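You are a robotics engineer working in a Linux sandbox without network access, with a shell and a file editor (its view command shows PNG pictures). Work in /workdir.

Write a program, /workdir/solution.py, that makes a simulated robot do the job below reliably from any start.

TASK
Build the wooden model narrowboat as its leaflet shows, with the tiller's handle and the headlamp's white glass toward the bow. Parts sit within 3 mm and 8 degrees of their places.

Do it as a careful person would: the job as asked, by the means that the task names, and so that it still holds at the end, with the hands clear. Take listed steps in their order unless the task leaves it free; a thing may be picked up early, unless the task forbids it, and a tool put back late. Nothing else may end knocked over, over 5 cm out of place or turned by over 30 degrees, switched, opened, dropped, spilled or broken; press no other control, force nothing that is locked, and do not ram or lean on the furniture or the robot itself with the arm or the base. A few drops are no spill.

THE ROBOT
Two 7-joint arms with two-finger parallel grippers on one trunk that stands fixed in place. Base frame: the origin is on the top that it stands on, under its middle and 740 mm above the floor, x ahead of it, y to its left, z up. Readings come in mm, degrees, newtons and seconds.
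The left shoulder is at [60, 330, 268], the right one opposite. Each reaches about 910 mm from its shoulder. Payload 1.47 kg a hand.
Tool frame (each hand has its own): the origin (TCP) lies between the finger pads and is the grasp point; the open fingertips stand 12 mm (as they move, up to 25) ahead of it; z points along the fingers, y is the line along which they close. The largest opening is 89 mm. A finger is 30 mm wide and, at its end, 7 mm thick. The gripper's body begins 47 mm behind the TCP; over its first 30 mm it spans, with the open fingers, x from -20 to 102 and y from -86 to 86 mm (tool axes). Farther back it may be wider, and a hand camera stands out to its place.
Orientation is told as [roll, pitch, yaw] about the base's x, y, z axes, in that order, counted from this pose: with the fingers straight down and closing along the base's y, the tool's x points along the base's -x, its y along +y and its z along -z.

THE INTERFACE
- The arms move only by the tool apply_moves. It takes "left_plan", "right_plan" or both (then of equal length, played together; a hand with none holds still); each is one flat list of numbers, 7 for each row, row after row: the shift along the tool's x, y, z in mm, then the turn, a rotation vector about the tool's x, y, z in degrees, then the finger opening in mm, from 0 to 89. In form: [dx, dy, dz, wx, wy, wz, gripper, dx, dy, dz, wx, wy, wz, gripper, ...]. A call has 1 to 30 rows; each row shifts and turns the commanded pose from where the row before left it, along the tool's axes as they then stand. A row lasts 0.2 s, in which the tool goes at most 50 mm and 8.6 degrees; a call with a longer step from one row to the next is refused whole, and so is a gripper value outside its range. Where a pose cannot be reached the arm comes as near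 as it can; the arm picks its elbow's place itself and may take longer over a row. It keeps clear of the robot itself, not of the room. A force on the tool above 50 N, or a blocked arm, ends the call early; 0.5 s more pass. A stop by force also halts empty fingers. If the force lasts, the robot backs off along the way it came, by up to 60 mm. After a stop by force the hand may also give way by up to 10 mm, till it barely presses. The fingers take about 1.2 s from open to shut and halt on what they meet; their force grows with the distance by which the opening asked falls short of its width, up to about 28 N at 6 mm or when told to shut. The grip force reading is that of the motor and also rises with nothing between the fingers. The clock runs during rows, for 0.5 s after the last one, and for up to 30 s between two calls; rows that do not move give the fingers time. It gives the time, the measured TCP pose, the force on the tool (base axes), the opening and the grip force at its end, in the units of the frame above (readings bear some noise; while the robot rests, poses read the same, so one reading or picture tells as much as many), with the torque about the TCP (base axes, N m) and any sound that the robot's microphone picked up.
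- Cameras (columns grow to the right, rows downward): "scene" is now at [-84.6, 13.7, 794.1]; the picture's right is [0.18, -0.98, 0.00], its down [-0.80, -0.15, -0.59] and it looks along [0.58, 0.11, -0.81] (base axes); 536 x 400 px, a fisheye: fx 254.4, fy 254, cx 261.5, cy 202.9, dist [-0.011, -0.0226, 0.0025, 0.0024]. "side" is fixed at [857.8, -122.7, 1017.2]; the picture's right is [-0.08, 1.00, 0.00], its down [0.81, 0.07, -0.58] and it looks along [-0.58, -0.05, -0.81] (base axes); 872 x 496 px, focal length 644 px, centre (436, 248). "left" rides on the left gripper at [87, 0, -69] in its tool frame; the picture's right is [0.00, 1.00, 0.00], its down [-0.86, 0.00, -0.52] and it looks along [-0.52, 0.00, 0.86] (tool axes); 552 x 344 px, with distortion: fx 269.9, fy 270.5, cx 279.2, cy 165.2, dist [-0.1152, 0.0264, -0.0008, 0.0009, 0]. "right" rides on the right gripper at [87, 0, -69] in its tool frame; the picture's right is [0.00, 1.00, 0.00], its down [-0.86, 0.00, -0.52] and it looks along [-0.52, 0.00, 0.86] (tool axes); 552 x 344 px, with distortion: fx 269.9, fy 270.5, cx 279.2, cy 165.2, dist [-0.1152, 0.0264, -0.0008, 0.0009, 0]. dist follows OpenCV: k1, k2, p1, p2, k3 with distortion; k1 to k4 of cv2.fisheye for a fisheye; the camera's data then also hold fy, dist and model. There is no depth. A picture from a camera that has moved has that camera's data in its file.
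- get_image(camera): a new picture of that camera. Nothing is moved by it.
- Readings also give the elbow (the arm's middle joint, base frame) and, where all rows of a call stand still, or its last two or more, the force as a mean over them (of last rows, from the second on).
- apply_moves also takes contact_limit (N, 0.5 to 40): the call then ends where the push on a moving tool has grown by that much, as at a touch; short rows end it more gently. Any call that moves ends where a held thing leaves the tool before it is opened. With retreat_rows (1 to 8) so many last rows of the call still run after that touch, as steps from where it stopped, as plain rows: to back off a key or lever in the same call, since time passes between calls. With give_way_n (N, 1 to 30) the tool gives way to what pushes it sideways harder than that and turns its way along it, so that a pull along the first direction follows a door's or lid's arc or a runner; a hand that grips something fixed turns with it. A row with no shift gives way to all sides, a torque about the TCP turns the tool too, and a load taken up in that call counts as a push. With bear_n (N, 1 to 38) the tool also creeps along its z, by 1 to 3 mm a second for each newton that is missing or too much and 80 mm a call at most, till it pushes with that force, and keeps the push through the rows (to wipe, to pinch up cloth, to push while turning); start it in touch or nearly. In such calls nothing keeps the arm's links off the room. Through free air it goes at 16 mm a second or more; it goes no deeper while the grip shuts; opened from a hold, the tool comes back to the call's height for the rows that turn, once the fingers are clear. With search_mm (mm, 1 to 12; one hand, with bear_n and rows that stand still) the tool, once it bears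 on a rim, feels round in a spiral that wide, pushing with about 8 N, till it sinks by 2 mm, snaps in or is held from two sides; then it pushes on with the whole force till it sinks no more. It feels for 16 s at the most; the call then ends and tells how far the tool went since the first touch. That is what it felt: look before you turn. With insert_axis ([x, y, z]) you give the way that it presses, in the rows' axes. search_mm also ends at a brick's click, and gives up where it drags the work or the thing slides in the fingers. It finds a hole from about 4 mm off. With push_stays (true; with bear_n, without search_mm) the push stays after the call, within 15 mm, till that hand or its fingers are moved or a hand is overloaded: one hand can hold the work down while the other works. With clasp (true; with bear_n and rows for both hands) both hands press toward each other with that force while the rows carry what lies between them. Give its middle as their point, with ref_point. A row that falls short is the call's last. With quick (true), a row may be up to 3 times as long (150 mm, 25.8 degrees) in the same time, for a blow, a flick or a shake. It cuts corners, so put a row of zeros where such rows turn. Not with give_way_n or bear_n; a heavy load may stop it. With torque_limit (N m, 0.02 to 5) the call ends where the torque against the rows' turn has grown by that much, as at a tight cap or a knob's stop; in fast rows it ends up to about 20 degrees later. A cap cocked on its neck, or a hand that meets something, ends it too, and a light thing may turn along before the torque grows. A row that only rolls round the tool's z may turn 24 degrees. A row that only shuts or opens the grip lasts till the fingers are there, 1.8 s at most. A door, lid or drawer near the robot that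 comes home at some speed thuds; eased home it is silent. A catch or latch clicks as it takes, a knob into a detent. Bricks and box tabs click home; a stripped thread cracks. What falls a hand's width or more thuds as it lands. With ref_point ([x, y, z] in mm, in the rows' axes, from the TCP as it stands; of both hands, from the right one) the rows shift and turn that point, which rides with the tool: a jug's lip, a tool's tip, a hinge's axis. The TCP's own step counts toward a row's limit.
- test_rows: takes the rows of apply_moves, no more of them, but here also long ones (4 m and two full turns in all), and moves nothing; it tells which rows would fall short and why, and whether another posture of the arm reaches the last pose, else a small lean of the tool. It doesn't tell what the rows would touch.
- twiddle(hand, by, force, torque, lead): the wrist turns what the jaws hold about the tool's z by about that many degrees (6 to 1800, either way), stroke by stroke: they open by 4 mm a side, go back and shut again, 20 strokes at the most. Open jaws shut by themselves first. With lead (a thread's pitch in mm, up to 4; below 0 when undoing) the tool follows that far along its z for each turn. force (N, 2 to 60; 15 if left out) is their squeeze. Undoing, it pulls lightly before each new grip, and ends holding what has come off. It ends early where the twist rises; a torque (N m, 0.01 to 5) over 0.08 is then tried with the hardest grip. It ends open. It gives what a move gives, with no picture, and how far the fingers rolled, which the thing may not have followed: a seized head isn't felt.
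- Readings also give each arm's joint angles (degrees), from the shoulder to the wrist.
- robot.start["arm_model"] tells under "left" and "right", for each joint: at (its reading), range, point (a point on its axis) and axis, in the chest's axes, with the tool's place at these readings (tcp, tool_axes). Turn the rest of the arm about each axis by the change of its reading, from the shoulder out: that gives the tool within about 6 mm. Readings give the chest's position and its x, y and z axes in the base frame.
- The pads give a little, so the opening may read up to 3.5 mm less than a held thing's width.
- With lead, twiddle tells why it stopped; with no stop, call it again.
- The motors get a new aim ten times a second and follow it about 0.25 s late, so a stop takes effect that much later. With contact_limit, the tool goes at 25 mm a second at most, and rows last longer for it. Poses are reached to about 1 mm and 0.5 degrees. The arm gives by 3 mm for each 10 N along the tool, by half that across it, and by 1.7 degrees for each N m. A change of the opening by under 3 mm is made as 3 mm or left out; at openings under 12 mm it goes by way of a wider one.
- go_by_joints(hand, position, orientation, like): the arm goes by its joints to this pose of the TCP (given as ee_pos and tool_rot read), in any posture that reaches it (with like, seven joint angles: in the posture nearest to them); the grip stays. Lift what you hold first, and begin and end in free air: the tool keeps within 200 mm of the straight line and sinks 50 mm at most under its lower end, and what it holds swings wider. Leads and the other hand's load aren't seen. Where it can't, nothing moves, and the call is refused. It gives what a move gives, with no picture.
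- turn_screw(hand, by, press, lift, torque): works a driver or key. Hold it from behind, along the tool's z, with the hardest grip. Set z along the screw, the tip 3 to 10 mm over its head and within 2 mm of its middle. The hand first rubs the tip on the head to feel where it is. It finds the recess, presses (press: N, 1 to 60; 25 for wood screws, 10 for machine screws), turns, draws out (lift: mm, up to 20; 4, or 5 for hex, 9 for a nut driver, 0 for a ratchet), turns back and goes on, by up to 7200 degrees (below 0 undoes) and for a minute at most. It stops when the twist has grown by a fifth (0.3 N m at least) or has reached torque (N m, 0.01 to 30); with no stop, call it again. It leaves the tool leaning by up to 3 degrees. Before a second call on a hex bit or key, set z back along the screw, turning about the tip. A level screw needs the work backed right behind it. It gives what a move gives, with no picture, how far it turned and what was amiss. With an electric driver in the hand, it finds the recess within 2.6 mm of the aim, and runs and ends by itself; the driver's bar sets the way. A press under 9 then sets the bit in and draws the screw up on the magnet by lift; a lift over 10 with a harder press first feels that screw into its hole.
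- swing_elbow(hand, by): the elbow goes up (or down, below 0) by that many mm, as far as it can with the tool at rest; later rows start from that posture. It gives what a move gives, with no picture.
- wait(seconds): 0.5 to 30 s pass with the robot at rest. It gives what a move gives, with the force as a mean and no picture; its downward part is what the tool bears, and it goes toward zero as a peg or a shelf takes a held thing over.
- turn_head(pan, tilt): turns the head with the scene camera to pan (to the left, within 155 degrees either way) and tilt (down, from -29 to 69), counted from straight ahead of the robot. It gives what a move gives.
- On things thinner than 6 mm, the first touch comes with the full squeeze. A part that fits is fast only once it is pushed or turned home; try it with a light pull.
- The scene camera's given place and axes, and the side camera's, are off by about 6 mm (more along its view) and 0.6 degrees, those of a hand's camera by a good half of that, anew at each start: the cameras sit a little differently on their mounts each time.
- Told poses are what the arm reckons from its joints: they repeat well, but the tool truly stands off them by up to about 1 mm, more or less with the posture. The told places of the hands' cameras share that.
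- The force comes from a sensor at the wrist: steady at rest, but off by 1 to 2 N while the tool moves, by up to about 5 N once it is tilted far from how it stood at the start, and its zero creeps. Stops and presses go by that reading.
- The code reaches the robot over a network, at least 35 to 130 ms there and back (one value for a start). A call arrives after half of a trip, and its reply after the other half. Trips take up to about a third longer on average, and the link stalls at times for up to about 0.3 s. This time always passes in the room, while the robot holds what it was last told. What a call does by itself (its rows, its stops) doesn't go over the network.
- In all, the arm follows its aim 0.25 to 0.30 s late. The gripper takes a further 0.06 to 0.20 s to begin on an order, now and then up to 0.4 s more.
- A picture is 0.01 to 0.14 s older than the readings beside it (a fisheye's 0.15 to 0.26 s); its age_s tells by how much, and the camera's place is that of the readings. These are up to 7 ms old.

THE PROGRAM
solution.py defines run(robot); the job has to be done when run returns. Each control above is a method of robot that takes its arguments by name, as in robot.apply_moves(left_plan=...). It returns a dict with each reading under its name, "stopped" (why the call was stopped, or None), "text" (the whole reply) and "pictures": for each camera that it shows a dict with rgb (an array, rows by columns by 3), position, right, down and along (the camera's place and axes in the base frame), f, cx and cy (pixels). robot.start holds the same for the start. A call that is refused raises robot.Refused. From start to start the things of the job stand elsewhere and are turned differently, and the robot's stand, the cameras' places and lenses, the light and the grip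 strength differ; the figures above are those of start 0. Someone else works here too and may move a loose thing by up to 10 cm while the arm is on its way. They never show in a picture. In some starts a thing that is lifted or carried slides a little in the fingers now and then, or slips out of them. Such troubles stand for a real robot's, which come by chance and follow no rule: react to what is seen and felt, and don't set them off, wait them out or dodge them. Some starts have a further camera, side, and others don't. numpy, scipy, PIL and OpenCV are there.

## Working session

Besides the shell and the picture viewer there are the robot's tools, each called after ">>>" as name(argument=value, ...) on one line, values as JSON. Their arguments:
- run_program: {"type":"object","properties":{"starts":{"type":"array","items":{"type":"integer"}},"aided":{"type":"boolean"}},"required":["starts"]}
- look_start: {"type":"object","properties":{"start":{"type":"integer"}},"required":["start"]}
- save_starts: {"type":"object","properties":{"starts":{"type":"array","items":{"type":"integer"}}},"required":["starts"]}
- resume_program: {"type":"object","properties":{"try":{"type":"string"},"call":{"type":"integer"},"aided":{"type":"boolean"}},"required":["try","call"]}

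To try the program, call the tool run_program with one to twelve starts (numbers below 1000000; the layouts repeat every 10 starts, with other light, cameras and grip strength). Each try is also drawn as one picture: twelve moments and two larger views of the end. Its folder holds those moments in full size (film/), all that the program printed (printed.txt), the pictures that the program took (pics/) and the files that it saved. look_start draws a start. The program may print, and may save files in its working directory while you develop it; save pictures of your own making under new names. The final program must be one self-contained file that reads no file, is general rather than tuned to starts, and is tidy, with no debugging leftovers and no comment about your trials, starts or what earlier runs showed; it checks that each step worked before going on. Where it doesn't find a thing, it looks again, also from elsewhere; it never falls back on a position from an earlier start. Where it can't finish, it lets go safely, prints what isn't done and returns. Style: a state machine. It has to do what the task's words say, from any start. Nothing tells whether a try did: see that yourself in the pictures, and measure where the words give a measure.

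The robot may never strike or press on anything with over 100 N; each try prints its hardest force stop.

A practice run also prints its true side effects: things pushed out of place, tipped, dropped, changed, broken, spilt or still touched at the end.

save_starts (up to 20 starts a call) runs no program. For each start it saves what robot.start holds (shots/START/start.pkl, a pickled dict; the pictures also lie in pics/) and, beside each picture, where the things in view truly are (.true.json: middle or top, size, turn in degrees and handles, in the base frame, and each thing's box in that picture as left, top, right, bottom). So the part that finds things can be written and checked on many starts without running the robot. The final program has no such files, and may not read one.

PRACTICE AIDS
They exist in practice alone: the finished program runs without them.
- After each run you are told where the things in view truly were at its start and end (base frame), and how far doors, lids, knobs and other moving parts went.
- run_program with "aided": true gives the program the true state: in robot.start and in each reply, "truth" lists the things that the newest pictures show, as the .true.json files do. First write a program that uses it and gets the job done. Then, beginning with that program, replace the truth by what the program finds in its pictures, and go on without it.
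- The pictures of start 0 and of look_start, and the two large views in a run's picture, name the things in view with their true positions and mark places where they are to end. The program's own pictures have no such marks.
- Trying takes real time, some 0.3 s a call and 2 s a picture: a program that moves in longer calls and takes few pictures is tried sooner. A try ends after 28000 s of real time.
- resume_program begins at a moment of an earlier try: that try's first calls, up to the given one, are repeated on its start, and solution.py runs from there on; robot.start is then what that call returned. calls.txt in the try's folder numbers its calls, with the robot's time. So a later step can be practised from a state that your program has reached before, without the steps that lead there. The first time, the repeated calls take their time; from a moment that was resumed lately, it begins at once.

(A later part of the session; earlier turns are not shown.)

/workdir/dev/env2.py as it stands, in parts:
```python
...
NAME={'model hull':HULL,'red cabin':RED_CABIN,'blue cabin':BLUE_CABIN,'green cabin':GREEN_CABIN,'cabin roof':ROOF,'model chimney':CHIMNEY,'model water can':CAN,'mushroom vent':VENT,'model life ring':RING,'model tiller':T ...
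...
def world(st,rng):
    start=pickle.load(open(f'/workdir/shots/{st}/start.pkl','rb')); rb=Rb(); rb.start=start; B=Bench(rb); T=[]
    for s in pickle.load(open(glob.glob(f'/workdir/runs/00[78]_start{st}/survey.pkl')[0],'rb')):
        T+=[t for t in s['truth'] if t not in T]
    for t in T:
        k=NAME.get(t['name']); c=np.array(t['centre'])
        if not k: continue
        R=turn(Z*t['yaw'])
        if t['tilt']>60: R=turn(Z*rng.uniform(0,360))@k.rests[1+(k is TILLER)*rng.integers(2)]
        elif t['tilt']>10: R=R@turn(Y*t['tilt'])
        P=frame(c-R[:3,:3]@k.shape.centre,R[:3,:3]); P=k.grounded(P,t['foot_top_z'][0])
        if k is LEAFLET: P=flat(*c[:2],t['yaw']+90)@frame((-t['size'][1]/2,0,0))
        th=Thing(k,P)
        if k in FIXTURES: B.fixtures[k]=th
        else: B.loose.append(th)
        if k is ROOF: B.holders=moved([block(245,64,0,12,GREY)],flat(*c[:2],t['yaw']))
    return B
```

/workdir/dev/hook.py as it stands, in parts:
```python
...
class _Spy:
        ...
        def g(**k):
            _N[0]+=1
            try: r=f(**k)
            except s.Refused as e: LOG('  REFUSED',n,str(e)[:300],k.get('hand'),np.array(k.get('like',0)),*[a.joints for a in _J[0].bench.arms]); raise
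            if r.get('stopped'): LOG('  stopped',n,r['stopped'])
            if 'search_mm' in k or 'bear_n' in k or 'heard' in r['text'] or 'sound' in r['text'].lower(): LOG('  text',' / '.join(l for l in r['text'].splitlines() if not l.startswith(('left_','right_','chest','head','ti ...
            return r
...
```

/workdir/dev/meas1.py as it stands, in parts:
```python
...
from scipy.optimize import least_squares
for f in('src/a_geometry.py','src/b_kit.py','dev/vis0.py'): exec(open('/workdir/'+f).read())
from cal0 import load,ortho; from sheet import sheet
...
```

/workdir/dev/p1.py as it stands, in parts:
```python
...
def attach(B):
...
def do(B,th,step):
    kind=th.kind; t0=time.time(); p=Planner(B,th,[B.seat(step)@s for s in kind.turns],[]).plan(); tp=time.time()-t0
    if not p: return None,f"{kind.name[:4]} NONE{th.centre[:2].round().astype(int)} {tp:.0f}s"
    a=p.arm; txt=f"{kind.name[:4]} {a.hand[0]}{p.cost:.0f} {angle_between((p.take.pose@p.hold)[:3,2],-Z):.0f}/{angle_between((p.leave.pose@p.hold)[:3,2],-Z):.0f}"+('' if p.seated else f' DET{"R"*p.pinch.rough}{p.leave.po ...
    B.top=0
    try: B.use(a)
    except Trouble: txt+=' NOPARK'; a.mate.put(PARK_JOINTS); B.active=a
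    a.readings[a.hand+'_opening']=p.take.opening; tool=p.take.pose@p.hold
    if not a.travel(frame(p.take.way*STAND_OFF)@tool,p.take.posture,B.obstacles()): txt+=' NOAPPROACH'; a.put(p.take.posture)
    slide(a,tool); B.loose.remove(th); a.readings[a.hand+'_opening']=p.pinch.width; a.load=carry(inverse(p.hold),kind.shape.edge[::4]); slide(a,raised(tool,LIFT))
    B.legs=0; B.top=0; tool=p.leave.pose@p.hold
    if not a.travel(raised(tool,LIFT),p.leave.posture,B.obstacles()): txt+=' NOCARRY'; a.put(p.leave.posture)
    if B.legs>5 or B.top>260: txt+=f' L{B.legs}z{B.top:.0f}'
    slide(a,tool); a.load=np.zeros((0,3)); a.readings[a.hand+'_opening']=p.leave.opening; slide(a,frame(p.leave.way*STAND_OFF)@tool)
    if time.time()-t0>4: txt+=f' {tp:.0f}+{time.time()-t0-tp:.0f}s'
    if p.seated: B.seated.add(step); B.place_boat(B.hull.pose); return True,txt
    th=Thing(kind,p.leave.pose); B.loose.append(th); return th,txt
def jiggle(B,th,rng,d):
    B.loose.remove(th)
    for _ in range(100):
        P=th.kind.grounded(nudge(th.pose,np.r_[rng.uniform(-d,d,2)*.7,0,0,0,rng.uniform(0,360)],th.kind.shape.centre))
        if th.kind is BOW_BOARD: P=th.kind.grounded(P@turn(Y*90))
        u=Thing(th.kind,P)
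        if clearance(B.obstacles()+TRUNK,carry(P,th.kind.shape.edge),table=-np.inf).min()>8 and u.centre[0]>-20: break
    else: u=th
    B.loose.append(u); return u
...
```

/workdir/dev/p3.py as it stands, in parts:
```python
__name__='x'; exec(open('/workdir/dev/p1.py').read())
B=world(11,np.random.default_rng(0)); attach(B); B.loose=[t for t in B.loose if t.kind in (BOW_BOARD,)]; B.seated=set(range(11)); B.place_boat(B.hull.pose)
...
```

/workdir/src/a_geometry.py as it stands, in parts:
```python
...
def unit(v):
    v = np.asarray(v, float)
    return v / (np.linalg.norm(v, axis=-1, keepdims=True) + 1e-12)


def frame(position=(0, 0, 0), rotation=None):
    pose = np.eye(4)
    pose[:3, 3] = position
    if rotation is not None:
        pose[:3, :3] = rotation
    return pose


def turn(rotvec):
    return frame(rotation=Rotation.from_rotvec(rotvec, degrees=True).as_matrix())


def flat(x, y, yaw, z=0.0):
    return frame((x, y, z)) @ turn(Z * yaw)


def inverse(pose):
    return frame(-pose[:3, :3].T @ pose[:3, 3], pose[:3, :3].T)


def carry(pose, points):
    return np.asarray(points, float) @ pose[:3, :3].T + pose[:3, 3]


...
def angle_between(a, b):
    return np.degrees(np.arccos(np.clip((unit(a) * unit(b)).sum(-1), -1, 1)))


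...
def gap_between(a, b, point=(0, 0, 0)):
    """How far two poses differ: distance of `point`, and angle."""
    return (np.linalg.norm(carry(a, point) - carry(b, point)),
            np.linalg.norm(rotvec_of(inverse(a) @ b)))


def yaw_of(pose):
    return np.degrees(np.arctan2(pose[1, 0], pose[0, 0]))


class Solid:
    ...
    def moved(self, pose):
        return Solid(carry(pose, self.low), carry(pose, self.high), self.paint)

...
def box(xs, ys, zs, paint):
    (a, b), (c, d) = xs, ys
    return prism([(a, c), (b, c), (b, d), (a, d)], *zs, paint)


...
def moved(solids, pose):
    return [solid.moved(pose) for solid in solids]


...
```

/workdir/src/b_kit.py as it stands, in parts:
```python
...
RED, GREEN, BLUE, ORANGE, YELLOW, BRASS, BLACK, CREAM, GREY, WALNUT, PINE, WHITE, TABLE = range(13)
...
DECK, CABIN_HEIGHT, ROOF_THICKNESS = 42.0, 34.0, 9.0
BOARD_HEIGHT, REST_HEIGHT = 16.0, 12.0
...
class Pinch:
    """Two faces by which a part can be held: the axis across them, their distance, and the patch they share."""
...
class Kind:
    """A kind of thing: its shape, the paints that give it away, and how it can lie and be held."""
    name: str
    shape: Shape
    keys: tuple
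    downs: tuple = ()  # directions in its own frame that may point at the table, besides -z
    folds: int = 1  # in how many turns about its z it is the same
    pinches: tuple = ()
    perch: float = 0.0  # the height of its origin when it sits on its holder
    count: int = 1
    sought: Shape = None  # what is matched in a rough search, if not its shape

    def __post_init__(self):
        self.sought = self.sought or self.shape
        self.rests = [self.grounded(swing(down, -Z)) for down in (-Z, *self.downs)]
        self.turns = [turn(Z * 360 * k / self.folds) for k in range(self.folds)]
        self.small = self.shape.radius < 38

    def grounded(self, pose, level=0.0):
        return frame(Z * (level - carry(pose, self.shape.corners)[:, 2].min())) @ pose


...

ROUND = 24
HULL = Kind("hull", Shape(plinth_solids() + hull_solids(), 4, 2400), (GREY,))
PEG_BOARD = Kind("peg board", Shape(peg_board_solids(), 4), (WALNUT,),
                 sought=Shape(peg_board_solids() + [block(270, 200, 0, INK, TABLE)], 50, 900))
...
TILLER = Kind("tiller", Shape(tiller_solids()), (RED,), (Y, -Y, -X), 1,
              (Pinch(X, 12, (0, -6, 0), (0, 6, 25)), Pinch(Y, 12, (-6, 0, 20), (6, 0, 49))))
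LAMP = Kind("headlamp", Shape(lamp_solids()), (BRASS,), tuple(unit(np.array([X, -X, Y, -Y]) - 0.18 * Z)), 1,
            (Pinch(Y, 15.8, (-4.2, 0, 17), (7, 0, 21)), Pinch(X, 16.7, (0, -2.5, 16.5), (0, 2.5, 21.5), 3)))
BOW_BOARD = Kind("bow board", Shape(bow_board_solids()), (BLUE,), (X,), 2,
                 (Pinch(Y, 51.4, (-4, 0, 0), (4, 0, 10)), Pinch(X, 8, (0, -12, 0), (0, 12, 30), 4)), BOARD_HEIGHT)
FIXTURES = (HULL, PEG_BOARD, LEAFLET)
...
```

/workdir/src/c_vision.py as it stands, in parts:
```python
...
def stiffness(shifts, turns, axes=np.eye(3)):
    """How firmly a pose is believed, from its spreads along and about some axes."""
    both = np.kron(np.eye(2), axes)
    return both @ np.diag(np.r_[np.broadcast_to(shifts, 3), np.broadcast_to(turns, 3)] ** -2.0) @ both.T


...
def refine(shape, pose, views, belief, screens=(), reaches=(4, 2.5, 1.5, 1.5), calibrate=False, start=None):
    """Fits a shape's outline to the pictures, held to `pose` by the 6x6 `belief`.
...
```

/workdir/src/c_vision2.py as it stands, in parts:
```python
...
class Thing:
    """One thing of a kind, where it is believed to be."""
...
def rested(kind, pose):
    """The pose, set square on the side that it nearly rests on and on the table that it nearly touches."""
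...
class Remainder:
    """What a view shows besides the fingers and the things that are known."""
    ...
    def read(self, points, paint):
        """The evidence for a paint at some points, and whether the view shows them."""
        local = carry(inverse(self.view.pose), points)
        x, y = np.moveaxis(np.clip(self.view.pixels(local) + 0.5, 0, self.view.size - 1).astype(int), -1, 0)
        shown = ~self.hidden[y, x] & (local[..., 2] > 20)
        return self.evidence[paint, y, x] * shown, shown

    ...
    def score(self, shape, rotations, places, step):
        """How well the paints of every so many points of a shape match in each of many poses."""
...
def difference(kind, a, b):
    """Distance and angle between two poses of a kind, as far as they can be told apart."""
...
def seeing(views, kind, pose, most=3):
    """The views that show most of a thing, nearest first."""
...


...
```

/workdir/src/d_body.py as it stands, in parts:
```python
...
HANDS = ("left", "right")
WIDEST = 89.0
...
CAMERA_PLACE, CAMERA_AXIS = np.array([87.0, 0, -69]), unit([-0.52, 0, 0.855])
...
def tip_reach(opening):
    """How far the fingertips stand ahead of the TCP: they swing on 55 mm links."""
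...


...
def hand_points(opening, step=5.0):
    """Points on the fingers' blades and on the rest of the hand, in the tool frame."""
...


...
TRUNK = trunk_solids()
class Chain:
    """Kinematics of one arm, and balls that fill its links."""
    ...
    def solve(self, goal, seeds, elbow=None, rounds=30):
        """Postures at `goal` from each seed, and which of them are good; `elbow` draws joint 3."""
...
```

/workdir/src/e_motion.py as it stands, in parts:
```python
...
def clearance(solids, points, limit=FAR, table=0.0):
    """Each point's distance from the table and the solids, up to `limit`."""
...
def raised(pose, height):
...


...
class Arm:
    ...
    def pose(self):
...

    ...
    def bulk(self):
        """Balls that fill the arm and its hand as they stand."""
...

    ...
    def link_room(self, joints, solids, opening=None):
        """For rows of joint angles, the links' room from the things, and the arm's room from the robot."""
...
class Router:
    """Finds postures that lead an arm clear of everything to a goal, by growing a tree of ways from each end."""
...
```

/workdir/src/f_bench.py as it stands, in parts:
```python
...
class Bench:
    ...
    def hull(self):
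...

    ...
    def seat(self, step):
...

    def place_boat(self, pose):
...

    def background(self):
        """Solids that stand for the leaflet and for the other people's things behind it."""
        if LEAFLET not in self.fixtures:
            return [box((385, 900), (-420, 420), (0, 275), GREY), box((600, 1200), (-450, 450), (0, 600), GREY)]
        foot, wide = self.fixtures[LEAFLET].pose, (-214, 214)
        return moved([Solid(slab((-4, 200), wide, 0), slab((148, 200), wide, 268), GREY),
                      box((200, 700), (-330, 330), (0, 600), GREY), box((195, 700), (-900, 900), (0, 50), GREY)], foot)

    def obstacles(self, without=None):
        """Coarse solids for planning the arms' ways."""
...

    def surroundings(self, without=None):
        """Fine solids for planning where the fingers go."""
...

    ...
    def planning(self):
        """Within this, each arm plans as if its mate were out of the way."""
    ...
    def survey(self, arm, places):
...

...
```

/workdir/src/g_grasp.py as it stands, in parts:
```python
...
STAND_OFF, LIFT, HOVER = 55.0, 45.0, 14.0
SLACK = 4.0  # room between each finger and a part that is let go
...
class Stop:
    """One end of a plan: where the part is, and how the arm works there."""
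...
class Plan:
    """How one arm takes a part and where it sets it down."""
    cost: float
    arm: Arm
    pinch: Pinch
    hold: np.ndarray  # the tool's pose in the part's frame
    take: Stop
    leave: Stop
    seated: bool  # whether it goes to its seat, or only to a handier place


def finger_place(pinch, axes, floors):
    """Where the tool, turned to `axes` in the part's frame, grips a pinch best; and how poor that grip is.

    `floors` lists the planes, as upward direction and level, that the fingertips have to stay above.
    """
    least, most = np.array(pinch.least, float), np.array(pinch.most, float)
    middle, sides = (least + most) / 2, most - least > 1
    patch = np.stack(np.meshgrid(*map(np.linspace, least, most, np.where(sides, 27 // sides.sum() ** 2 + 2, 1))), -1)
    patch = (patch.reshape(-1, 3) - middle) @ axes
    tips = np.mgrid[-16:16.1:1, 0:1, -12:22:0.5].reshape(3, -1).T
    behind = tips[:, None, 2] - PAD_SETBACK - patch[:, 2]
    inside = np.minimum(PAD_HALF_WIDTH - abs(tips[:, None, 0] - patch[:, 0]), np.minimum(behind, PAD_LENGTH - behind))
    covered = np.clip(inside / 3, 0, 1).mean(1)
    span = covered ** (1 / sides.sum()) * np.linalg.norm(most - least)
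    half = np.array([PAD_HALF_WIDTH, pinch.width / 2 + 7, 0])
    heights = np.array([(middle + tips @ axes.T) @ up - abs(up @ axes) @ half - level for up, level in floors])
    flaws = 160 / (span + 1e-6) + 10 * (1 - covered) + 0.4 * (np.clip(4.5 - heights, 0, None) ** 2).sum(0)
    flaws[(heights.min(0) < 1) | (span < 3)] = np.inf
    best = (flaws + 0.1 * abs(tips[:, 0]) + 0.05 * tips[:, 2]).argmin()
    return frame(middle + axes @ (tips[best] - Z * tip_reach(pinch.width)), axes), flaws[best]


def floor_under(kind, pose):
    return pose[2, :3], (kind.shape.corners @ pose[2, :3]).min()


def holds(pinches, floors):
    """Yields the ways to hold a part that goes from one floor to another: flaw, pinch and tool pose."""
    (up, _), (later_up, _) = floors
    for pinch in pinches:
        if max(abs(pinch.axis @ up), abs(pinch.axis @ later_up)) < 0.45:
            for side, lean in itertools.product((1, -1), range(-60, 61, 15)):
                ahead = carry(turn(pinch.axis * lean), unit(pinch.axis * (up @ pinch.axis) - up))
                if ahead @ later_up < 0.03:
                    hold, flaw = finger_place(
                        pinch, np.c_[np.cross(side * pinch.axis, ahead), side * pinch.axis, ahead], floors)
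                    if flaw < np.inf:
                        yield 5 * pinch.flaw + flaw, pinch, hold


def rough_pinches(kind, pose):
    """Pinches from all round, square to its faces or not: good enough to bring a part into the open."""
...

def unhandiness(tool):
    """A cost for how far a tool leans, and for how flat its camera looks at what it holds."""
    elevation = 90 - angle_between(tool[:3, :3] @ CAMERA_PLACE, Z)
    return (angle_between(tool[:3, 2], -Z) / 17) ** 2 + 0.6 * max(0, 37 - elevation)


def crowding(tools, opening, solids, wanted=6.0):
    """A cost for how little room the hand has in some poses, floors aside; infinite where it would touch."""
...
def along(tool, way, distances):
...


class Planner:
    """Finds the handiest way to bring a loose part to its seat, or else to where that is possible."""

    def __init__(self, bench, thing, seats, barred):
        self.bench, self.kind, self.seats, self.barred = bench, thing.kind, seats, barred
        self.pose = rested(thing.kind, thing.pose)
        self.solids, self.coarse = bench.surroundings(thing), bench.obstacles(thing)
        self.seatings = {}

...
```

```bash
cd /workdir && python - <<'E'
p='src/g_grasp.py'; s=open(p).read()
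s=s.replace("""    seated: bool  # whether it goes to its seat, or only to a handier place
""","""    inserted: bool  # whether it goes onto the boat, or only to a handier place on the table
""")
s=s.replace('''def floor_under(kind, pose):
    return pose[2, :3], (kind.shape.corners @ pose[2, :3]).min()
''','''def floor_under(kind, pose):
    """The plane that a part rests on, in its own frame: upward direction and level."""
    sunk = pose[2, 2] > 0.99 and pose[2, 3] > BOARD_HEIGHT - 3
    return pose[2, :3], 0.0 if sunk else (kind.shape.corners @ pose[2, :3]).min()
''')
s=s.replace("itertools.product((1, -1), range(-60, 61, 15))","itertools.product((1, -1), range(-75, 76, 15))")
s=s.replace('''def unhandiness(tool):
    """A cost for how far a tool leans, and for how flat its camera looks at what it holds."""
    elevation = 90 - angle_between(tool[:3, :3] @ CAMERA_PLACE, Z)
    return (angle_between(tool[:3, 2], -Z) / 17) ** 2 + 0.6 * max(0, 37 - elevation)
''','''def unhandiness(tool):
    """A cost for how far a tool leans, and for how flat its camera looks at what it holds."""
    elevation = 90 - angle_between(tool[:3, :3] @ CAMERA_PLACE, Z)
    if elevation < 4 and tool[2, 3] > DECK:
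        return np.inf
    return (angle_between(tool[:3, 2], -Z) / 17) ** 2 + 0.6 * max(0, 37 - elevation)
''')
a=s.index("class Planner:")
s=s[:a]+'''class Site:
    """Poses of a part, all with the same side up, any of which will do as one end of a plan."""

    def __init__(self, poses, judge):
        self.poses, self.judge, self.stops = poses, judge, {}


class Planner:
    """Finds the handiest way to bring a loose part to its seat, or else to where that is possible."""

    def __init__(self, bench, thing, seat, barred):
        self.bench, self.kind, self.barred = bench, thing.kind, barred
        self.pose = rested(thing.kind, thing.pose)
        self.solids, self.coarse = bench.surroundings(thing), bench.obstacles(thing)
        self.seat = Site([seat @ spin for spin in self.kind.turns], self.leaving)
        # A square peg also goes in askew, and can then be taken again from above.
        self.askew = [Site([seat @ spin], self.leaving) for spin in QUARTERS[1:] if self.kind in (TILLER, LAMP)]
        self.known_holds = {}

    def taking(self, pose, hold, width):
        tool, solids = pose @ hold, self.solids + moved(self.kind.shape.solids, pose)
        path = along(tool, -tool[:3, 2], (STAND_OFF, 36, 18, 0))
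        for spare, penalty in ((7.5, 0), (4, 6)):
            opening = min(width + 2 * spare, WIDEST)
            cost = penalty + crowding(path, opening, solids, min(spare, 6))
            if cost < np.inf:
                cost += crowding(along(tool, Z, (0, 15, 30)), width, self.solids, 4)
                return Stop(cost, pose, opening, -tool[:3, 2]), [path[0], tool, raised(tool, LIFT)]
        return Stop(np.inf, pose, width, Z), []

    def leaving(self, pose, hold, width):
        tool, solids = pose @ hold, self.solids + moved(self.kind.shape.solids, pose)
        cost, opening = crowding(along(tool, Z, (0, 12, 25)), width, self.solids), width + 2 * SLACK
        for way in (unit(Z - tool[:3, 2]), -tool[:3, 2], Z) if cost < np.inf else ():
            path = along(tool, way, (0, 10, 22, 36, STAND_OFF))
            stop = Stop(cost + crowding(path, opening, solids, 3.5), pose, opening, way)
            if stop.cost < np.inf:
                return stop, [raised(tool, LIFT), tool, path[-1]]
        return Stop(np.inf, pose, width, Z), []

    def source(self, pose, rough=False):
        upright = self.kind.folds == ROUND and abs(pose[2, 2]) > 0.9999 and not rough
        return Site([pose @ spin for spin in self.kind.turns] if upright else [pose], self.taking)

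    def easiest(self, arm, site, hold, width):
        """The best Stop at a site, or None."""
        stops, tools = [], np.array(site.poses) @ hold
        strains = arm.strains(tools) if len(tools) > 1 else np.zeros(1)
        for k in np.argsort(strains)[:16]:
            if len(stops) >= 3 or any(stop.cost < 0.25 * strains[k] + 4 for stop in stops):
                break
            if any(who is arm and max(gap_between(tools[k], other)) < 8 for who, other in self.barred):
                continue
            stop, path = site.judge(site.poses[k], hold, width)
            postures = arm.postures(path, self.coarse, stop.opening) if stop.cost < np.inf else []
            if postures:
                stops.append(dataclasses.replace(stop, cost=stop.cost + 0.25 * postures[0][0], posture=postures[0][1]))
        return min(stops, key=lambda stop: stop.cost, default=None)

    def options(self, source, target, pinches):
        """The holds for going from one site to another, each with its least cost, cheapest first."""
        start, end = source.poses[0], target.poses[0]
        floors = floor_under(self.kind, start), floor_under(self.kind, end)
        key = len(pinches), tuple(np.hstack([*floors[0], *floors[1]]).round(2))
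        if key not in self.known_holds:
            self.known_holds[key] = list(holds(pinches, floors))
        options = [(flaw + unhandiness(start @ hold) + unhandiness(end @ hold), pinch, hold)
                   for flaw, pinch, hold in self.known_holds[key]]
        return sorted((option for option in options if option[0] < np.inf), key=lambda option: option[0])

    def best(self, source, target, pinches=None, patience=4):
        """The best plan from one site to another, or None."""
        plans = []
        for least, pinch, hold in self.options(source, target, pinches or self.kind.pinches):
            if len(plans) >= patience or any(plan.cost < least + 10 for plan in plans):
                break
            for arm in self.bench.arms:
                key = arm, (hold.round(1) + 0).tobytes()
                for site in source, target:
                    if key not in site.stops and all(end.stops.get(key, True) for end in (source, target)):
                        site.stops[key] = self.easiest(arm, site, hold, pinch.width)
                take, leave = source.stops.get(key), target.stops.get(key)
                if take and leave:
                    cost = least + take.cost + leave.cost + 2 * (arm is not self.bench.active)
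                    plans.append(Plan(cost, arm, pinch, hold, take, leave, leave.pose[2, 3] > DECK - 5))
        return min(plans, key=lambda plan: plan.cost, default=None)

    def onto_boat(self, pose, patience):
        """The best plan from a pose to the seat, or failing that askew into it; or None."""
        source = self.source(pose)
        plan = self.best(source, self.seat, patience=patience)
        if plan or pose[2, 2] > 0.99:
            return plan
        plans = [(self.best(source, site, patience=patience), site.poses[0]) for site in self.askew]
        plans = [dataclasses.replace(plan, cost=plan.cost + 40) for plan, askew in plans
                 if plan and self.best(self.source(askew), self.seat, patience=1)]
        return min(plans, key=lambda plan: plan.cost, default=None)

    def clearings(self):
        """Open places on the table, the roomiest and handiest first."""
        spots = np.mgrid[120:481:15, -315:316:15, 8:9].reshape(3, -1).T.astype(float)
        room = np.minimum(clearance(self.coarse + TRUNK, spots, 150, -np.inf),
                          clearance(self.bench.background(), spots + 70 * Z, 150, -np.inf))
        columns = np.min([np.linalg.norm(spots - arm.column[0], axis=1) for arm in self.bench.arms], axis=0)
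        distance = np.linalg.norm(spots - self.pose[:3, 3], axis=1)
        worth = np.minimum(room, 110) + 0.4 * np.minimum(columns, 290) - 0.03 * distance
        worth[room < self.kind.shape.radius + 14] = -np.inf
        for _ in range(4):
            if worth.max() > -np.inf:
                spot = spots[worth.argmax()]
                yield spot * [1, 1, 0]
                worth[np.linalg.norm(spots - spot, axis=1) < 110] = -np.inf

    def shifts(self):
        """Yields ways to put the part down elsewhere: its site now, the pinches, and the side that it comes to."""
        kind, sides = self.kind, [Thing(self.kind, rest).pose for rest in self.kind.stands]
        tilts = [min(angle_between(carry(spin, side[2, :3]), self.pose[2, :3]) for spin in kind.turns)
                 for side in sides]
        same = kind.grounded(self.pose) if min(tilts) < 1 else sides[np.argmin(tilts)]
        source = self.source(self.pose)
        yield source, kind.pinches, same
        yield from ((source, kind.pinches, side) for side, tilt in zip(sides, tilts) if tilt > min(tilts))
        yield self.source(self.pose, rough=True), list(rough_pinches(kind, self.pose)), same

    def detour(self):
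        """A plan that brings the part to where it can be seated from, or at least into the open; or None."""
        fallback = None
        for source, pinches, side in self.shifts():
            side = frame(-carry(side, self.kind.shape.centre) * [1, 1, 0]) @ side
            for spot in self.clearings():
                poses = [flat(*spot[:2], heading) @ side for heading in range(0, 360, 30)]
                plan = self.best(source, Site(poses, self.leaving), pinches, 1)
                if not plan:
                    continue
                fallback = fallback or plan
                sequels = [(sequel.cost, pose) for pose in poses if (sequel := self.onto_boat(pose, 1))]
                for more in (12, 60) if sequels else ():
                    handy = [pose for cost, pose in sequels if cost < min(cost for cost, _ in sequels) + more]
                    if plan := self.best(source, Site(handy, self.leaving), pinches):
                        return plan
        return fallback

    def plan(self):
        with self.bench.planning():
            return self.onto_boat(self.pose, 4) or self.detour()
'''
open(p,'w').write(s)
p='src/b_kit.py'; s=open(p).read()
s=s.replace("""    count: int = 1
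""","""    count: int = 1
    tippy: bool = False  # whether it would topple if it were stood upright on the table
""")
s=s.replace("""        self.turns = [turn""","""        self.stands = self.rests[self.tippy:]
        self.turns = [turn""")
s=s.replace("(Pinch(X, 12, (0, -6, 0), (0, 6, 25)), Pinch(Y, 12, (-6, 0, 20), (6, 0, 49))))","(Pinch(X, 12, (0, -6, 0), (0, 6, 25)), Pinch(Y, 12, (-6, 0, 20), (6, 0, 49))), tippy=True)")
s=s.replace("""Pinch(X, 8, (0, -12, 0), (0, 12, 30), 4)), BOARD_HEIGHT)""","""Pinch(X, 8, (0, -12, 0), (0, 12, 30), 4)), BOARD_HEIGHT,
                 tippy=True)""")
s=s.replace("ROUND = 24\n","ROUND = 24\nQUARTERS = [turn(Z * angle) for angle in (0, 90, 180, 270)]\n")
open(p,'w').write(s)
p='src/f_bench.py'; s=open(p).read()
s=s.replace("box((195, 700), (-900, 900), (0, 50), GREY)]","box((145, 700), (-900, 900), (0, 50), GREY)]")
open(p,'w').write(s)
p='dev/p1.py'; s=open(p).read()
s=s.replace("[B.seat(step)@s for s in kind.turns]","B.seat(step)").replace("('' if p.seated else","('' if p.inserted else").replace("if p.seated: B.seated","if difference(kind,p.leave.pose,B.seat(step))[1]>5 and p.inserted: txt+=' ASKEW'\n    elif p.inserted: B.seated")
open(p,'w').write(s)
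E
cat > dev/pp.sh <<'E'
#!/bin/bash
# pp.sh SEED : offline planning on all layouts, two processes
cd /workdir; python dev/p1.py $1 0 1 2 3 4 > /tmp/a.txt 2>&1 &
python dev/p1.py $1 5 6 7 8 9 > /tmp/b.txt 2>&1; wait; cat /tmp/a.txt /tmp/b.txt
E
chmod +x dev/pp.sh; time dev/pp.sh 0
```

```text
0 red  l20 0/0|blue l10 0/0|gree r26 0/0|roof r20 0/0|chim r68 15/75|wate r38 15/15 DET[324 197]|wate r67 15/77|life l79 30/30 L2z283 8+3s|vent l39 0/0|vent r49 0/0 4+1s|till r94 15/15 DETR[336 186] 11+0s|till r111 60/30 ASKEW|till r10 0/0|head l71 15/15|bow  r56 15/15
1 red  l31 15/15|blue l19 15/15|gree l33 15/15|roof l24 0/0|chim l34 0/0 DET[ 463 -171]|chim l55 0/90 L7z405|wate l20 0/0 DET[ 459 -166]|wate l79 15/77|life r66 0/0 5+0s|vent r36 0/0|vent r91 60/60 15+1s|till r23 0/0 DET[ 425 -292] 20+0s|till r121 60/30 ASKEW|till r19 0/0|head r24 0/0|bow  NONE[ 207 -379] 4s
2 red  l43 15/15|blue l19 0/0|gree r23 0/0|roof r20 0/0|chim l60 15/15 DET[357 263] 3+1s|chim l63 0/90|wate l88 0/0 DETR[344 246] 7+1s|wate l74 15/77|life r62 0/0|vent r57 30/30 6+0s|vent r62 30/30 10+0s|till r124 30/60|head r37 30/30|bow  r44 15/15
3 red  r30 0/0|blue l21 0/0|gree l12 0/0 L5z313|roof l23 0/0|chim r77 15/75|wate l37 15/15 DET[351 322] 5+3s|wate r77 15/77 L3z283 2+2s|life l69 0/0 10+2s|vent l37 0/0|vent l35 0/0|till r80 60/30|head l32 0/0|bow  l41 15/15
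4 red  l23 0/0|blue l19 0/0|gree r22 0/0|roof r20 0/0|chim l68 15/15 DET[371 324] 5+1s|chim l54 0/90|wate r77 15/77|life l83 0/0 4+2s|vent l35 0/0|vent l35 0/0|till r84 0/90 L8z401|head l26 0/0 1+7s|bow  r128 60/60 L6z230 4+3s
5 red  l32 0/0|blue l19 0/0|gree l37 15/15|roof l25 0/0|chim l63 0/90 L4z306|wate l30 0/0 DET[116  37]|wate r76 15/77|life l62 0/0|vent r44 0/0 L4z286|vent r45 0/0|till r19 0/0 DET[ 450 -163] 13+0s|till r72 60/30 L4z272|head r22 0/0|bow  l40 0/0
6 red  r34 15/15|blue r17 15/15|gree r12 0/0|roof r20 0/0|chim r75 15/75 L4z287|wate r68 15/77 L4z283|life r85 15/15 DETR[345 288] L4z278 11+1s|life r67 0/50|vent r40 0/0 L4z286|vent r63 30/30 10+0s|till r83 60/30|head r40 30/30|bow  r43 15/15
7 red  l26 15/15|blue l14 0/0|gree r50 30/30|roof r25 0/0|chim r50 15/15 DET[341 301]|chim r59 0/90|wate r76 15/77 1+3s|life r58 0/0|vent r36 0/0 L5z356|vent l46 0/0|till l146 30/60 ASKEW|till r27 0/0|head r39 15/15|bow  r51 15/15
8 red  r21 0/0 L3z271|blue l33 0/0|gree l31 15/15|roof l27 0/0|chim r79 15/75|wate r85 15/77 L3z352|life l65 0/0 4+1s|vent r45 0/0|vent l71 30/30 8+2s|till l81 0/0 DETR[ 497 -165] 17+0s|till l69 60/30 L4z321|head l86 60/60 DET[ 465 -314] L4z281 6+1s|head l26 15/15|bow  l34 0/0
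9 red  r21 0/0|blue r23 15/15 L3z316|gree r13 0/0|roof r20 0/0|chim l80 30/30 DET[364 329] 4+1s|chim l56 0/90|wate r76 15/77|life r67 0/0|vent r36 0/0|vent r43 0/0|till l41 15/15 DET[368 336] 25+2s|till r84 60/30 L4z272|head r29 15/15|bow  r61 15/15 4+1s
real	4m7.537s
user	7m26.072s
sys	0m7.262s
```

```bash
cd /workdir && cat > dev/p3.py <<'E'
__name__='x'; exec(open('/workdir/dev/p1.py').read())
B=world(11,np.random.default_rng(0)); attach(B); B.loose=[t for t in B.loose if t.kind in (BOW_BOARD,)]; B.seated=set(range(11)); B.place_boat(B.hull.pose)
th=B.loose[0]; K=th.kind; P=Planner(B,th,B.seat(11),[]); a=B.arms[0]
with B.planning():
    for flaw,pinch,hold in holds(K.pinches,(floor_under(K,P.pose),(Z,0.))):
        tool=P.pose@hold
        if tool[2,2]>-.99 or pinch.width<20: continue
        stop,tools=P.taking(P.pose,hold,pinch.width)
        for T in tools:
          for el in (0,-50,50):
            j,good=a.chain.solve(T,a.chain.seeds,np.full(24,el)); j=j[good]
            if not len(j): print('no ik'); continue
            j=j[[a.link_room(j,P.coarse,stop.opening).argmax()]]
            tl,balls=a.chain.balls(j); hand=carry(tl[0],np.vstack(hand_points(round(stop.opening),14.))); m,mr=a.mate.bulk()
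            D=np.linalg.norm(balls[0][:,None]-m,axis=2)-Chain.RADII[:,None]-mr; H=np.linalg.norm(hand[:,None]-m,axis=2)-mr
            print(T[:3,3].round(),j.round(),a.link_room(j,P.coarse,stop.opening),'balls',np.unravel_index(D.argmin(),D.shape),D.min().round(),'hand',np.unravel_index(H.argmin(),H.shape)[1],H.min().round(),'trunk',(clearance(TRUNK,balls[0,7:],110)-Chain.RADII[7:]).min().round())
print(m.round(),mr)
E
python dev/p3.py 2>&1 | cut -c1-190 | head -50
```

```text
no ik
no ik
no ik
[ 207. -379.   41.] [[ 77.  76.   4.  27.  -4.  77. 167.]] [6.45] balls (np.int64(22), np.int64(5)) 42.0 hand 32 28.0 trunk 34.0
no ik
no ik
no ik
no ik
no ik
no ik
no ik
no ik
[ 207. -379.   41.] [[ 78.  76.  -1.  27.   1.  77. -14.]] [6.45] balls (np.int64(18), np.int64(0)) 41.0 hand 32 28.0 trunk 32.0
no ik
no ik
no ik
no ik
no ik
[[  60. -330.  268.]
 [  45. -333.  340.]
 [  30. -336.  411.]
 [  16. -339.  483.]
 [   1. -343.  555.]
 [  75. -400.  268.]
 [  56. -397.  354.]
 [ -62. -295.  544.]
 [ -50. -353.  544.]
 [ -38. -407.  544.]
 [ -43. -296.  628.]
 [ -43. -352.  637.]
 [ -82. -360.  668.]
 [-120. -368.  699.]
 [-159. -377.  729.]
 [-228. -391.  785.]
 [-192. -337.  748.]
 [-240. -320.  782.]
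 [-267. -399.  816.]
 [-282. -329.  816.]
 [-341. -415.  729.]
 [-341. -415.  769.]
 [-341. -415.  809.]
 [-341. -415.  831.]
 [-351. -371.  634.]
 [-332. -459.  634.]
 [-349. -381.  579.]
 [-334. -450.  579.]
 [-341. -415.  684.]
 [-424. -433.  649.]
 [  60. -330.   10.]
 [  60. -330.   60.]
```

```bash
cd /workdir && cat > dev/p3.py <<'E'
__name__='x'; exec(open('/workdir/dev/p1.py').read())
B=world(11,np.random.default_rng(0)); attach(B); B.loose=[t for t in B.loose if t.kind in (BOW_BOARD,)]; B.seated=set(range(11)); B.place_boat(B.hull.pose)
th=B.loose[0]; K=th.kind; P=Planner(B,th,B.seat(11),[]); a=B.arms[0]
with B.planning():
    for flaw,pinch,hold in holds(K.pinches,(floor_under(K,P.pose),(Z,0.))):
        tool=B.seat(11)@hold
        if unhandiness(tool)==np.inf or (hold[:3,1]@pinch.axis)<0: continue
        for pose in P.seat.poses:
            stop,tools=P.leaving(pose,hold,pinch.width); tool=pose@hold
            blades,body=hand_points(round(pinch.width)); L=carry(inverse(B.hull.pose)@tool,np.vstack([blades,body])); g=clearance(P.solids,carry(tool,np.vstack([blades,body])),12)
            print(pinch.width,(B.hull.pose[:3,:3].T@tool[:3,2]).round(2),f'el{90-angle_between(tool[:3,:3]@CAMERA_PLACE,Z):.0f} flaw{flaw:.0f} cost{stop.cost:.0f} gap{g.min():.1f} at',L[g.argmin()].round(),[len(a.postures(tools,P.coarse,stop.opening)) for a in B.arms] if tools else '')
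E
python dev/p3.py 2>&1 | cut -c1-190 | head -50
```

```text
51.4 [ 0.5   0.   -0.87] el8 flaw35 costinf gap-7.7 at [  4. -15.  68.] 
51.4 [-0.5   0.   -0.87] el8 flaw35 costinf gap-0.2 at [101. -26.  59.] 
51.4 [ 0.26  0.   -0.97] el23 flaw31 cost0 gap2.2 at [121. -26.  44.] [1, 1]
51.4 [-0.26  0.   -0.97] el23 flaw31 costinf gap-0.6 at [100. -26.  52.] 
51.4 [-0.  0. -1.] el38 flaw27 cost0 gap2.4 at [140. -26.  44.] [1, 3]
51.4 [ 0. -0. -1.] el38 flaw27 cost0 gap2.4 at [110.  26.  44.] [3, 3]
51.4 [-0.26  0.   -0.97] el53 flaw31 costinf gap-0.6 at [100. -26.  52.] 
51.4 [ 0.26 -0.   -0.97] el53 flaw31 cost0 gap2.2 at [121.  26.  44.] [2, 1]
51.4 [-0.5   0.   -0.87] el68 flaw35 costinf gap-0.2 at [101. -26.  59.] 
51.4 [ 0.5  -0.   -0.87] el68 flaw35 costinf gap-0.8 at [102.  26.  81.] 
51.4 [-0.71  0.   -0.71] el83 flaw35 costinf gap1.8 at [125. -26.  44.] 
51.4 [ 0.71 -0.   -0.71] el83 flaw35 costinf gap-2.5 at [ 96. -26.  73.] 
51.4 [-0.87  0.   -0.5 ] el82 flaw33 cost6 gap1.9 at [122. -26.  44.] [1, 0]
51.4 [ 0.87 -0.   -0.5 ] el82 flaw33 costinf gap-5.2 at [ 85. -23.  68.] 
51.4 [-0.97  0.   -0.26] el67 flaw28 cost0 gap2.3 at [119. -26.  44.] [0, 0]
51.4 [ 0.97 -0.   -0.26] el67 flaw28 costinf gap-16.7 at [28.  6. 59.] 
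8 [ 0.   -0.5  -0.87] el8 flaw31 costinf gap1.0 at [104.  28.  80.] 
8 [ 0.    0.5  -0.87] el8 flaw31 costinf gap-2.0 at [ 110. -144.  100.] 
8 [ 0.   -0.26 -0.97] el23 flaw29 costinf gap1.0 at [104.  23.  84.] 
8 [ 0.    0.26 -0.97] el23 flaw29 costinf gap1.0 at [104. -23.  84.] 
8 [ 0. -0. -1.] el38 flaw27 costinf gap1.0 at [104.  16.  85.] 
8 [ 0.  0. -1.] el38 flaw27 costinf gap1.0 at [104.  16.  85.] 
8 [ 0.    0.26 -0.97] el53 flaw29 costinf gap1.0 at [104. -23.  84.] 
8 [-0.   -0.26 -0.97] el53 flaw29 costinf gap1.0 at [104.  23.  84.] 
8 [ 0.    0.5  -0.87] el68 flaw31 costinf gap1.0 at [104. -19.  85.] 
8 [-0.   -0.5  -0.87] el68 flaw31 costinf gap1.0 at [104.  28.  80.] 
8 [ 0.    0.71 -0.71] el83 flaw31 costinf gap-0.7 at [101. -28.  84.] 
8 [-0.   -0.71 -0.71] el83 flaw31 costinf gap-0.7 at [101.  28.  84.] 
8 [ 0.    0.87 -0.5 ] el82 flaw30 costinf gap-2.0 at [101. -25.  82.] 
8 [-0.   -0.87 -0.5 ] el82 flaw30 costinf gap-2.0 at [101.  25.  82.] 
8 [ 0.    0.97 -0.26] el67 flaw29 costinf gap-9.6 at [  75. -157.   88.] 
8 [-0.   -0.97 -0.26] el67 flaw29 costinf gap-2.0 at [101.  25.  80.] 
```

```bash
cd /workdir && python - <<'E'
p='src/g_grasp.py'; s=open(p).read()
s=s.replace('''def finger_place(pinch, axes, floors):
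    """Where the tool, turned to `axes` in the part's frame, grips a pinch best; and how poor that grip is.
''','''def finger_places(pinch, axes, floors):
    """Yields how poorly and where the tool, turned to `axes` in the part's frame, can grip a pinch.

    After the best place come others, to either side of it and less deep, for where room is short.''')
s=s.replace('''    best = (flaws + 0.1 * abs(tips[:, 0]) + 0.05 * tips[:, 2]).argmin()
    return frame(middle + axes @ (tips[best] - Z * tip_reach(pinch.width)), axes), flaws[best]
''','''    flaws += 0.1 * abs(tips[:, 0]) + 0.05 * tips[:, 2]
    aside, _, deeper = (tips - tips[flaws.argmin()]).T
    for penalty, allowed in ((0, True), (14, aside >= 5), (14, aside <= -5), (14, deeper <= -10)):
        costs = np.where(allowed, flaws + penalty, np.inf)
        if costs.min() < flaws.min() + 30:
            yield costs.min(), frame(middle + axes @ (tips[costs.argmin()] - Z * tip_reach(pinch.width)), axes)
''')
s=s.replace('''                    hold, flaw = finger_place(
                        pinch, np.c_[np.cross(side * pinch.axis, ahead), side * pinch.axis, ahead], floors)
                    if flaw < np.inf:
                        yield 5 * pinch.flaw + flaw, pinch, hold
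''','''                    axes = np.c_[np.cross(side * pinch.axis, ahead), side * pinch.axis, ahead]
                    for flaw, hold in finger_places(pinch, axes, floors):
                        yield 5 * pinch.flaw + flaw, pinch, hold
''')
s=s.replace("np.mgrid[-16:16.1:1, 0:1, -12:22:0.5]","np.mgrid[-16:16.1:1, 0:1, -14:22:0.5]")
s=s.replace('''    def plan(self):
        with self.bench.planning():
            return self.onto_boat(self.pose, 4) or self.detour()
''','''    def shorten(self, plan):
        """Chooses the ends of a plan, among those that are as good, so that the part is carried a short way."""
        ends = []
        for stop, judge in ((plan.take, self.taking), (plan.leave, self.leaving)):
            upright = self.kind.folds == ROUND and abs(stop.pose[2, 2]) > 0.9999 and not plan.pinch.rough
            alike = self.kind.turns if upright or stop is plan.leave and plan.inserted else [np.eye(4)]
            site = Site([stop.pose @ spin for spin in alike], judge)
            ends.append([stop] + list(self.stops(plan.arm, site, plan.hold, plan.pinch.width, 10, 3)))

        def effort(pair):
            return pair[0].cost + pair[1].cost + 0.08 * Router.SWEEP @ abs(pair[0].posture - pair[1].posture)

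        plan.take, plan.leave = min(itertools.product(*ends), key=effort)
        return plan

    def plan(self):
        with self.bench.planning():
            plan = self.onto_boat(self.pose, 4) or self.detour()
            return plan and self.shorten(plan)
''')
a=s.index("    def easiest("); b=s.index("    def options(")
s=s[:a]+'''    def stops(self, arm, site, hold, width, most, postures):
        """Yields stops at up to so many poses of a site, the likeliest first, in up to so many postures each."""
        tools = np.array(site.poses) @ hold
        for k in np.argsort(arm.strains(tools))[:16] if len(tools) > 2 else range(len(tools)):
            if most and not any(who is arm and max(gap_between(tools[k], other)) < 8 for who, other in self.barred):
                stop, path = site.judge(site.poses[k], hold, width)
                found = arm.postures(path, self.coarse, stop.opening)[:postures] if stop.cost < np.inf else []
                most -= bool(found)
                for cost, posture in found:
                    yield dataclasses.replace(stop, cost=stop.cost + 0.25 * cost, posture=posture)

'''+s[b:]
s=s.replace("""                        site.stops[key] = self.easiest(arm, site, hold, pinch.width)
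""","""                        stops = self.stops(arm, site, hold, pinch.width, 2, 1)
                        site.stops[key] = min(stops, key=lambda stop: stop.cost, default=None)
""")
open(p,'w').write(s)
E
cat > dev/r1.py <<'E'
"""true lying poses from the survey pictures -> dev/lying.pkl"""
exec(open('/workdir/dev/env2.py').read())
def LOG(*a): pass
out={}
for st in range(10,20):
    S,C,T,start=survey(st); V=[s['view'] for s in S]; B=world(st,np.random.default_rng(0))
    for h in HANDS:
        W=[s['view'] for s in S if s['hand']==h and s['view'].pose[2,3]<300]
        if len(W)>2: refine(HULL.shape,B.hull.pose,W,stiffness((1,1,.3),(.1,.1,.5)),reaches=(14,11,9,7,5,3,2,1.5),calibrate=True)
    for t in T:
        k=NAME.get(t['name'])
        if k and t['tilt']>60:
            R=[Remainder(v,[]) for v in seeing(V,k,frame(t['centre']),6)]; best=[]
            for rest in k.rests[1:3 if k is TILLER else 2]:
                for yaw in range(0,360,6):
                    P=turn(Z*yaw)@rest; P[:3,3]=np.array(t['centre'])-P[:3,:3]@k.shape.centre; P=k.grounded(P,max(0,t['foot_top_z'][0]))
                    ok=k is not TILLER or abs((yaw_of(P)-t['yaw']+180)%360-180)<4
                    if ok: best.append((sum(r.score(k.shape,P[None,:3,:3],P[None,:3,3],1)[0] for r in R),P))
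            best.sort(key=lambda b:-b[0]); P=best[0][1]; out[st,k.name]=P
            print(st,k.name,t['centre'][:2],'yaw',t['yaw'],'top toward',np.degrees(np.arctan2(P[1,2],P[0,2])).round(),'up',P[2,:3].round(),'score',round(best[0][0]),round(next(b[0] for b in best if angle_between(b[1][:3,2],P[:3,2])>90)))
pickle.dump(out,open('dev/lying.pkl','wb'))
E
python dev/r1.py
```

```text
10 chimney [424.0, -538.0] yaw 30.0 top toward 114.0 up [ 0. -1.  0.] score 77 -60
10 water can [137.0, -500.0] yaw 63.0 top toward 138.0 up [ 0. -1. -0.] score 61 35
10 tiller [381.0, -346.0] yaw 152.0 top toward 60.0 up [0. 1. 0.] score 79 -74
11 chimney [97.0, -151.0] yaw 116.0 top toward -156.0 up [ 0. -1.  0.] score 79 -81
11 water can [322.0, -56.0] yaw -78.0 top toward 6.0 up [ 0. -1. -0.] score 72 42
11 tiller [367.0, -281.0] yaw 168.0 top toward 78.0 up [0. 1. 0.] score 73 -62
12 chimney [104.0, -197.0] yaw -145.0 top toward -54.0 up [ 0. -1.  0.] score 25 -107
12 water can [345.0, -296.0] yaw -167.0 top toward 126.0 up [ 0. -1. -0.] score 7 -2
12 tiller [265.0, -587.0] yaw 173.0 top toward 84.0 up [0. 1. 0.] score -10 -117
13 chimney [126.0, 91.0] yaw -35.0 top toward 54.0 up [ 0. -1.  0.] score 18 -119
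13 water can [459.0, -222.0] yaw -149.0 top toward 114.0 up [ 0. -1. -0.] score 24 2
13 tiller [348.0, -187.0] yaw -154.0 top toward 114.0 up [0. 1. 0.] score 163 -14
14 chimney [99.0, -64.0] yaw 63.0 top toward 150.0 up [ 0. -1.  0.] score 148 -55
14 water can [408.0, -383.0] yaw -41.0 top toward 36.0 up [ 0. -1. -0.] score 81 39
14 tiller [460.0, -235.0] yaw 176.0 top toward 84.0 up [0. 1. 0.] score 42 -73
15 chimney [438.0, -181.0] yaw -54.0 top toward 48.0 up [ 0. -1.  0.] score -1 -110
15 water can [84.0, -128.0] yaw 81.0 top toward 162.0 up [ 0. -1. -0.] score 111 79
15 tiller [522.0, -153.0] yaw 47.0 top toward -42.0 up [0. 1. 0.] score -31 -103
16 chimney [411.0, -426.0] yaw 66.0 top toward 156.0 up [ 0. -1.  0.] score 42 -61
16 water can [523.0, -311.0] yaw -152.0 top toward -72.0 up [ 0. -1. -0.] score 16 13
16 tiller [403.0, -288.0] yaw 81.0 top toward -12.0 up [0. 1. 0.] score 162 -51
17 chimney [403.0, -146.0] yaw -126.0 top toward -36.0 up [ 0. -1.  0.] score 90 -50
17 water can [296.0, -140.0] yaw 101.0 top toward -174.0 up [ 0. -1. -0.] score 91 44
17 tiller [390.0, -258.0] yaw 129.0 top toward 36.0 up [0. 1. 0.] score 103 -106
18 chimney [546.0, -305.0] yaw -52.0 top toward 42.0 up [ 0. -1.  0.] score 56 -27
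18 water can [488.0, -176.0] yaw 137.0 top toward -168.0 up [ 0. -1. -0.] score 50 33
18 tiller [227.0, -44.0] yaw -113.0 top toward 156.0 up [0. 1. 0.] score 183 -57
19 chimney [106.0, -80.0] yaw 135.0 top toward -138.0 up [ 0. -1.  0.] score 127 -26
19 water can [351.0, -330.0] yaw -108.0 top toward -24.0 up [ 0. -1. -0.] score 96 65
19 tiller [105.0, -217.0] yaw 85.0 top toward -6.0 up [0. 1. 0.] score 165 -47
```

```bash
cd /workdir && python - <<'E'
p='dev/env2.py'; s=open(p).read()
s=s.replace("""R=turn(Z*rng.uniform(0,360))@k.rests[1+(k is TILLER)*rng.integers(2)]
""","""
            R=k.rests[1+(k is TILLER)]; R=turn(Z*(t['yaw']+(-90 if k is TILLER else 90)-np.degrees(np.arctan2(R[1,2],R[0,2]))))@R
""")
open(p,'w').write(s)
p='dev/p1.py'; s=open(p).read()
s=s.replace("        if th.kind is BOW_BOARD: P=th.kind.grounded(P@turn(Y*90))\n","""        if th.kind is BOW_BOARD: P=th.kind.grounded(P@turn(Y*90))
        if os.environ.get('DROP'): r=th.kind.stands[rng.integers(len(th.kind.stands))]; P=th.kind.grounded(flat(*P[:2,3],rng.uniform(0,360))@r)
""")
s=s.replace("""txt=f"{kind.name[:4]} {a.hand[0]}""","""txt=f"{kind.name[:4]}{'^%.0f'%angle_between(th.pose[:3,2],Z) if os.environ.get('DROP') else ''} {a.hand[0]}""")
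s=s.replace("NONE{th.centre[:2].round().astype(int)}","NONE{th.centre[:2].round().astype(int)}^{angle_between(th.pose[:3,2],Z):.0f}")
open(p,'w').write(s)
E
time dev/pp.sh 0
```

```text
0 red  l21 0/0|blue l11 0/0|gree r27 0/0|roof r20 0/0|chim r61 0/90 NOCARRY 2+10s|wate r37 15/15 DET[315 204] 6+9s|wate r72 15/77|life r76 30/30 14+1s|vent r44 0/0 5+0s|vent r41 0/0 3+2s|till r59 15/15 DET[303 215] 7+0s|till r78 60/30|head l71 15/15 7+2s|bow  r57 15/15 3+2s
1 red  l32 15/15|blue l20 0/0|gree l35 15/15|roof l24 0/0|chim l59 0/90 L5z280|wate l18 0/0 DET[ 459 -168] 7+1s|wate l85 15/77 L4z283 6+1s|life r66 0/0 7+1s|vent r36 0/0|vent r92 60/60 31+1s|till r25 0/0 DET[ 442 -264] 67+0s|till l79 60/30|head l25 0/0|bow  r91 30/30 9+1s
2 red  l43 15/15|blue l18 0/0|gree r24 0/0|roof r20 0/0|chim l52 0/0 DET[359 256] 5+2s|chim l61 0/90|wate l26 0/0 DET[342 246] 5+1s|wate l73 15/77|life r62 0/0 4+1s|vent r58 30/30 8+0s|vent r65 30/30 16+0s|till r143 30/60 ASKEW|till r12 0/0|head r36 30/30|bow  r45 15/15
3 red  r31 0/0|blue l22 0/0|gree l13 0/0 L5z313|roof l23 0/0|chim l74 0/90|wate r77 15/77 L4z283|life l69 0/0 6+1s|vent l37 0/0|vent l37 0/0|till r128 15/75 4+1s ASKEW|till r20 0/0|head l32 0/0|bow  l42 15/15
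4 red  l24 0/0|blue l20 0/0|gree r23 0/0|roof r24 0/0|chim r30 0/0 DET[359 329]|chim r60 0/90|wate r77 15/77|life l83 0/0 3+1s|vent l39 0/0|vent l37 0/0|till r28 0/0 DET[ 501 -291] 10+0s|till l78 60/30 L4z272|head l20 0/0|bow  r107 30/30 6+0s
5 red  l33 15/15|blue l21 0/0|gree l38 15/15 4+0s|roof l22 0/0|chim l63 0/90 L4z306|wate l90 15/77 5+1s|life l56 0/0|vent r45 0/0 L3z279 8+1s|vent r45 0/0 5+0s|till l112 0/90 L7z421 9+4s ASKEW|till l105 45/45 10+0s|head l24 0/0|bow  l35 0/0
6 red  r35 15/15|blue r18 15/15|gree r15 0/0|roof r20 0/0|chim r89 15/75 4+0s|wate r67 15/77 L3z283|life r87 15/15 DETR[348 285] L4z335 31+1s|life r64 0/50|vent r40 0/0 L4z286 4+1s|vent r64 30/30 27+0s|till r23 0/0 DET[353 263] 19+0s|till l81 60/30|head r47 30/30|bow  r44 15/15
7 red  l27 15/15|blue l12 0/0|gree r50 30/30 3+2s|roof r23 0/0|chim r37 0/0 DET[347 329] 6+0s|chim r66 0/90 L5z537 5+4s|wate l98 15/77 4+5s|life r61 0/0 6+0s|vent r36 0/0 4+0s|vent l47 0/0 6+1s|till l114 0/90 3+1s ASKEW|till r70 30/30 6+1s|head r44 15/15|bow  r52 15/15
8 red  r22 0/0 L3z271|blue l33 0/0|gree l32 15/15|roof l28 0/0|chim r45 0/0 DET[ 451 -317] 7+1s|chim r68 15/75 L3z287|wate r73 15/77|life l76 15/15 8+1s|vent r45 0/0|vent l72 30/30 14+2s|till r74 45/45 DET[ 478 -334] 71+0s|till l82 60/30 L4z274|head l86 30/30 6+0s|bow  l34 0/0
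9 red  r22 0/0|blue r24 15/15 L3z316|gree r13 0/0|roof r20 0/0|chim l89 15/75 4+1s|wate r76 15/77|life r67 0/0|vent r37 0/0|vent r44 0/0|till l67 45/45 DET[369 294] L6z377 16+3s|till l71 60/30|head l36 15/15|bow  r74 15/15 5+1s
real	6m57.509s
user	12m58.347s
sys	0m7.067s
```

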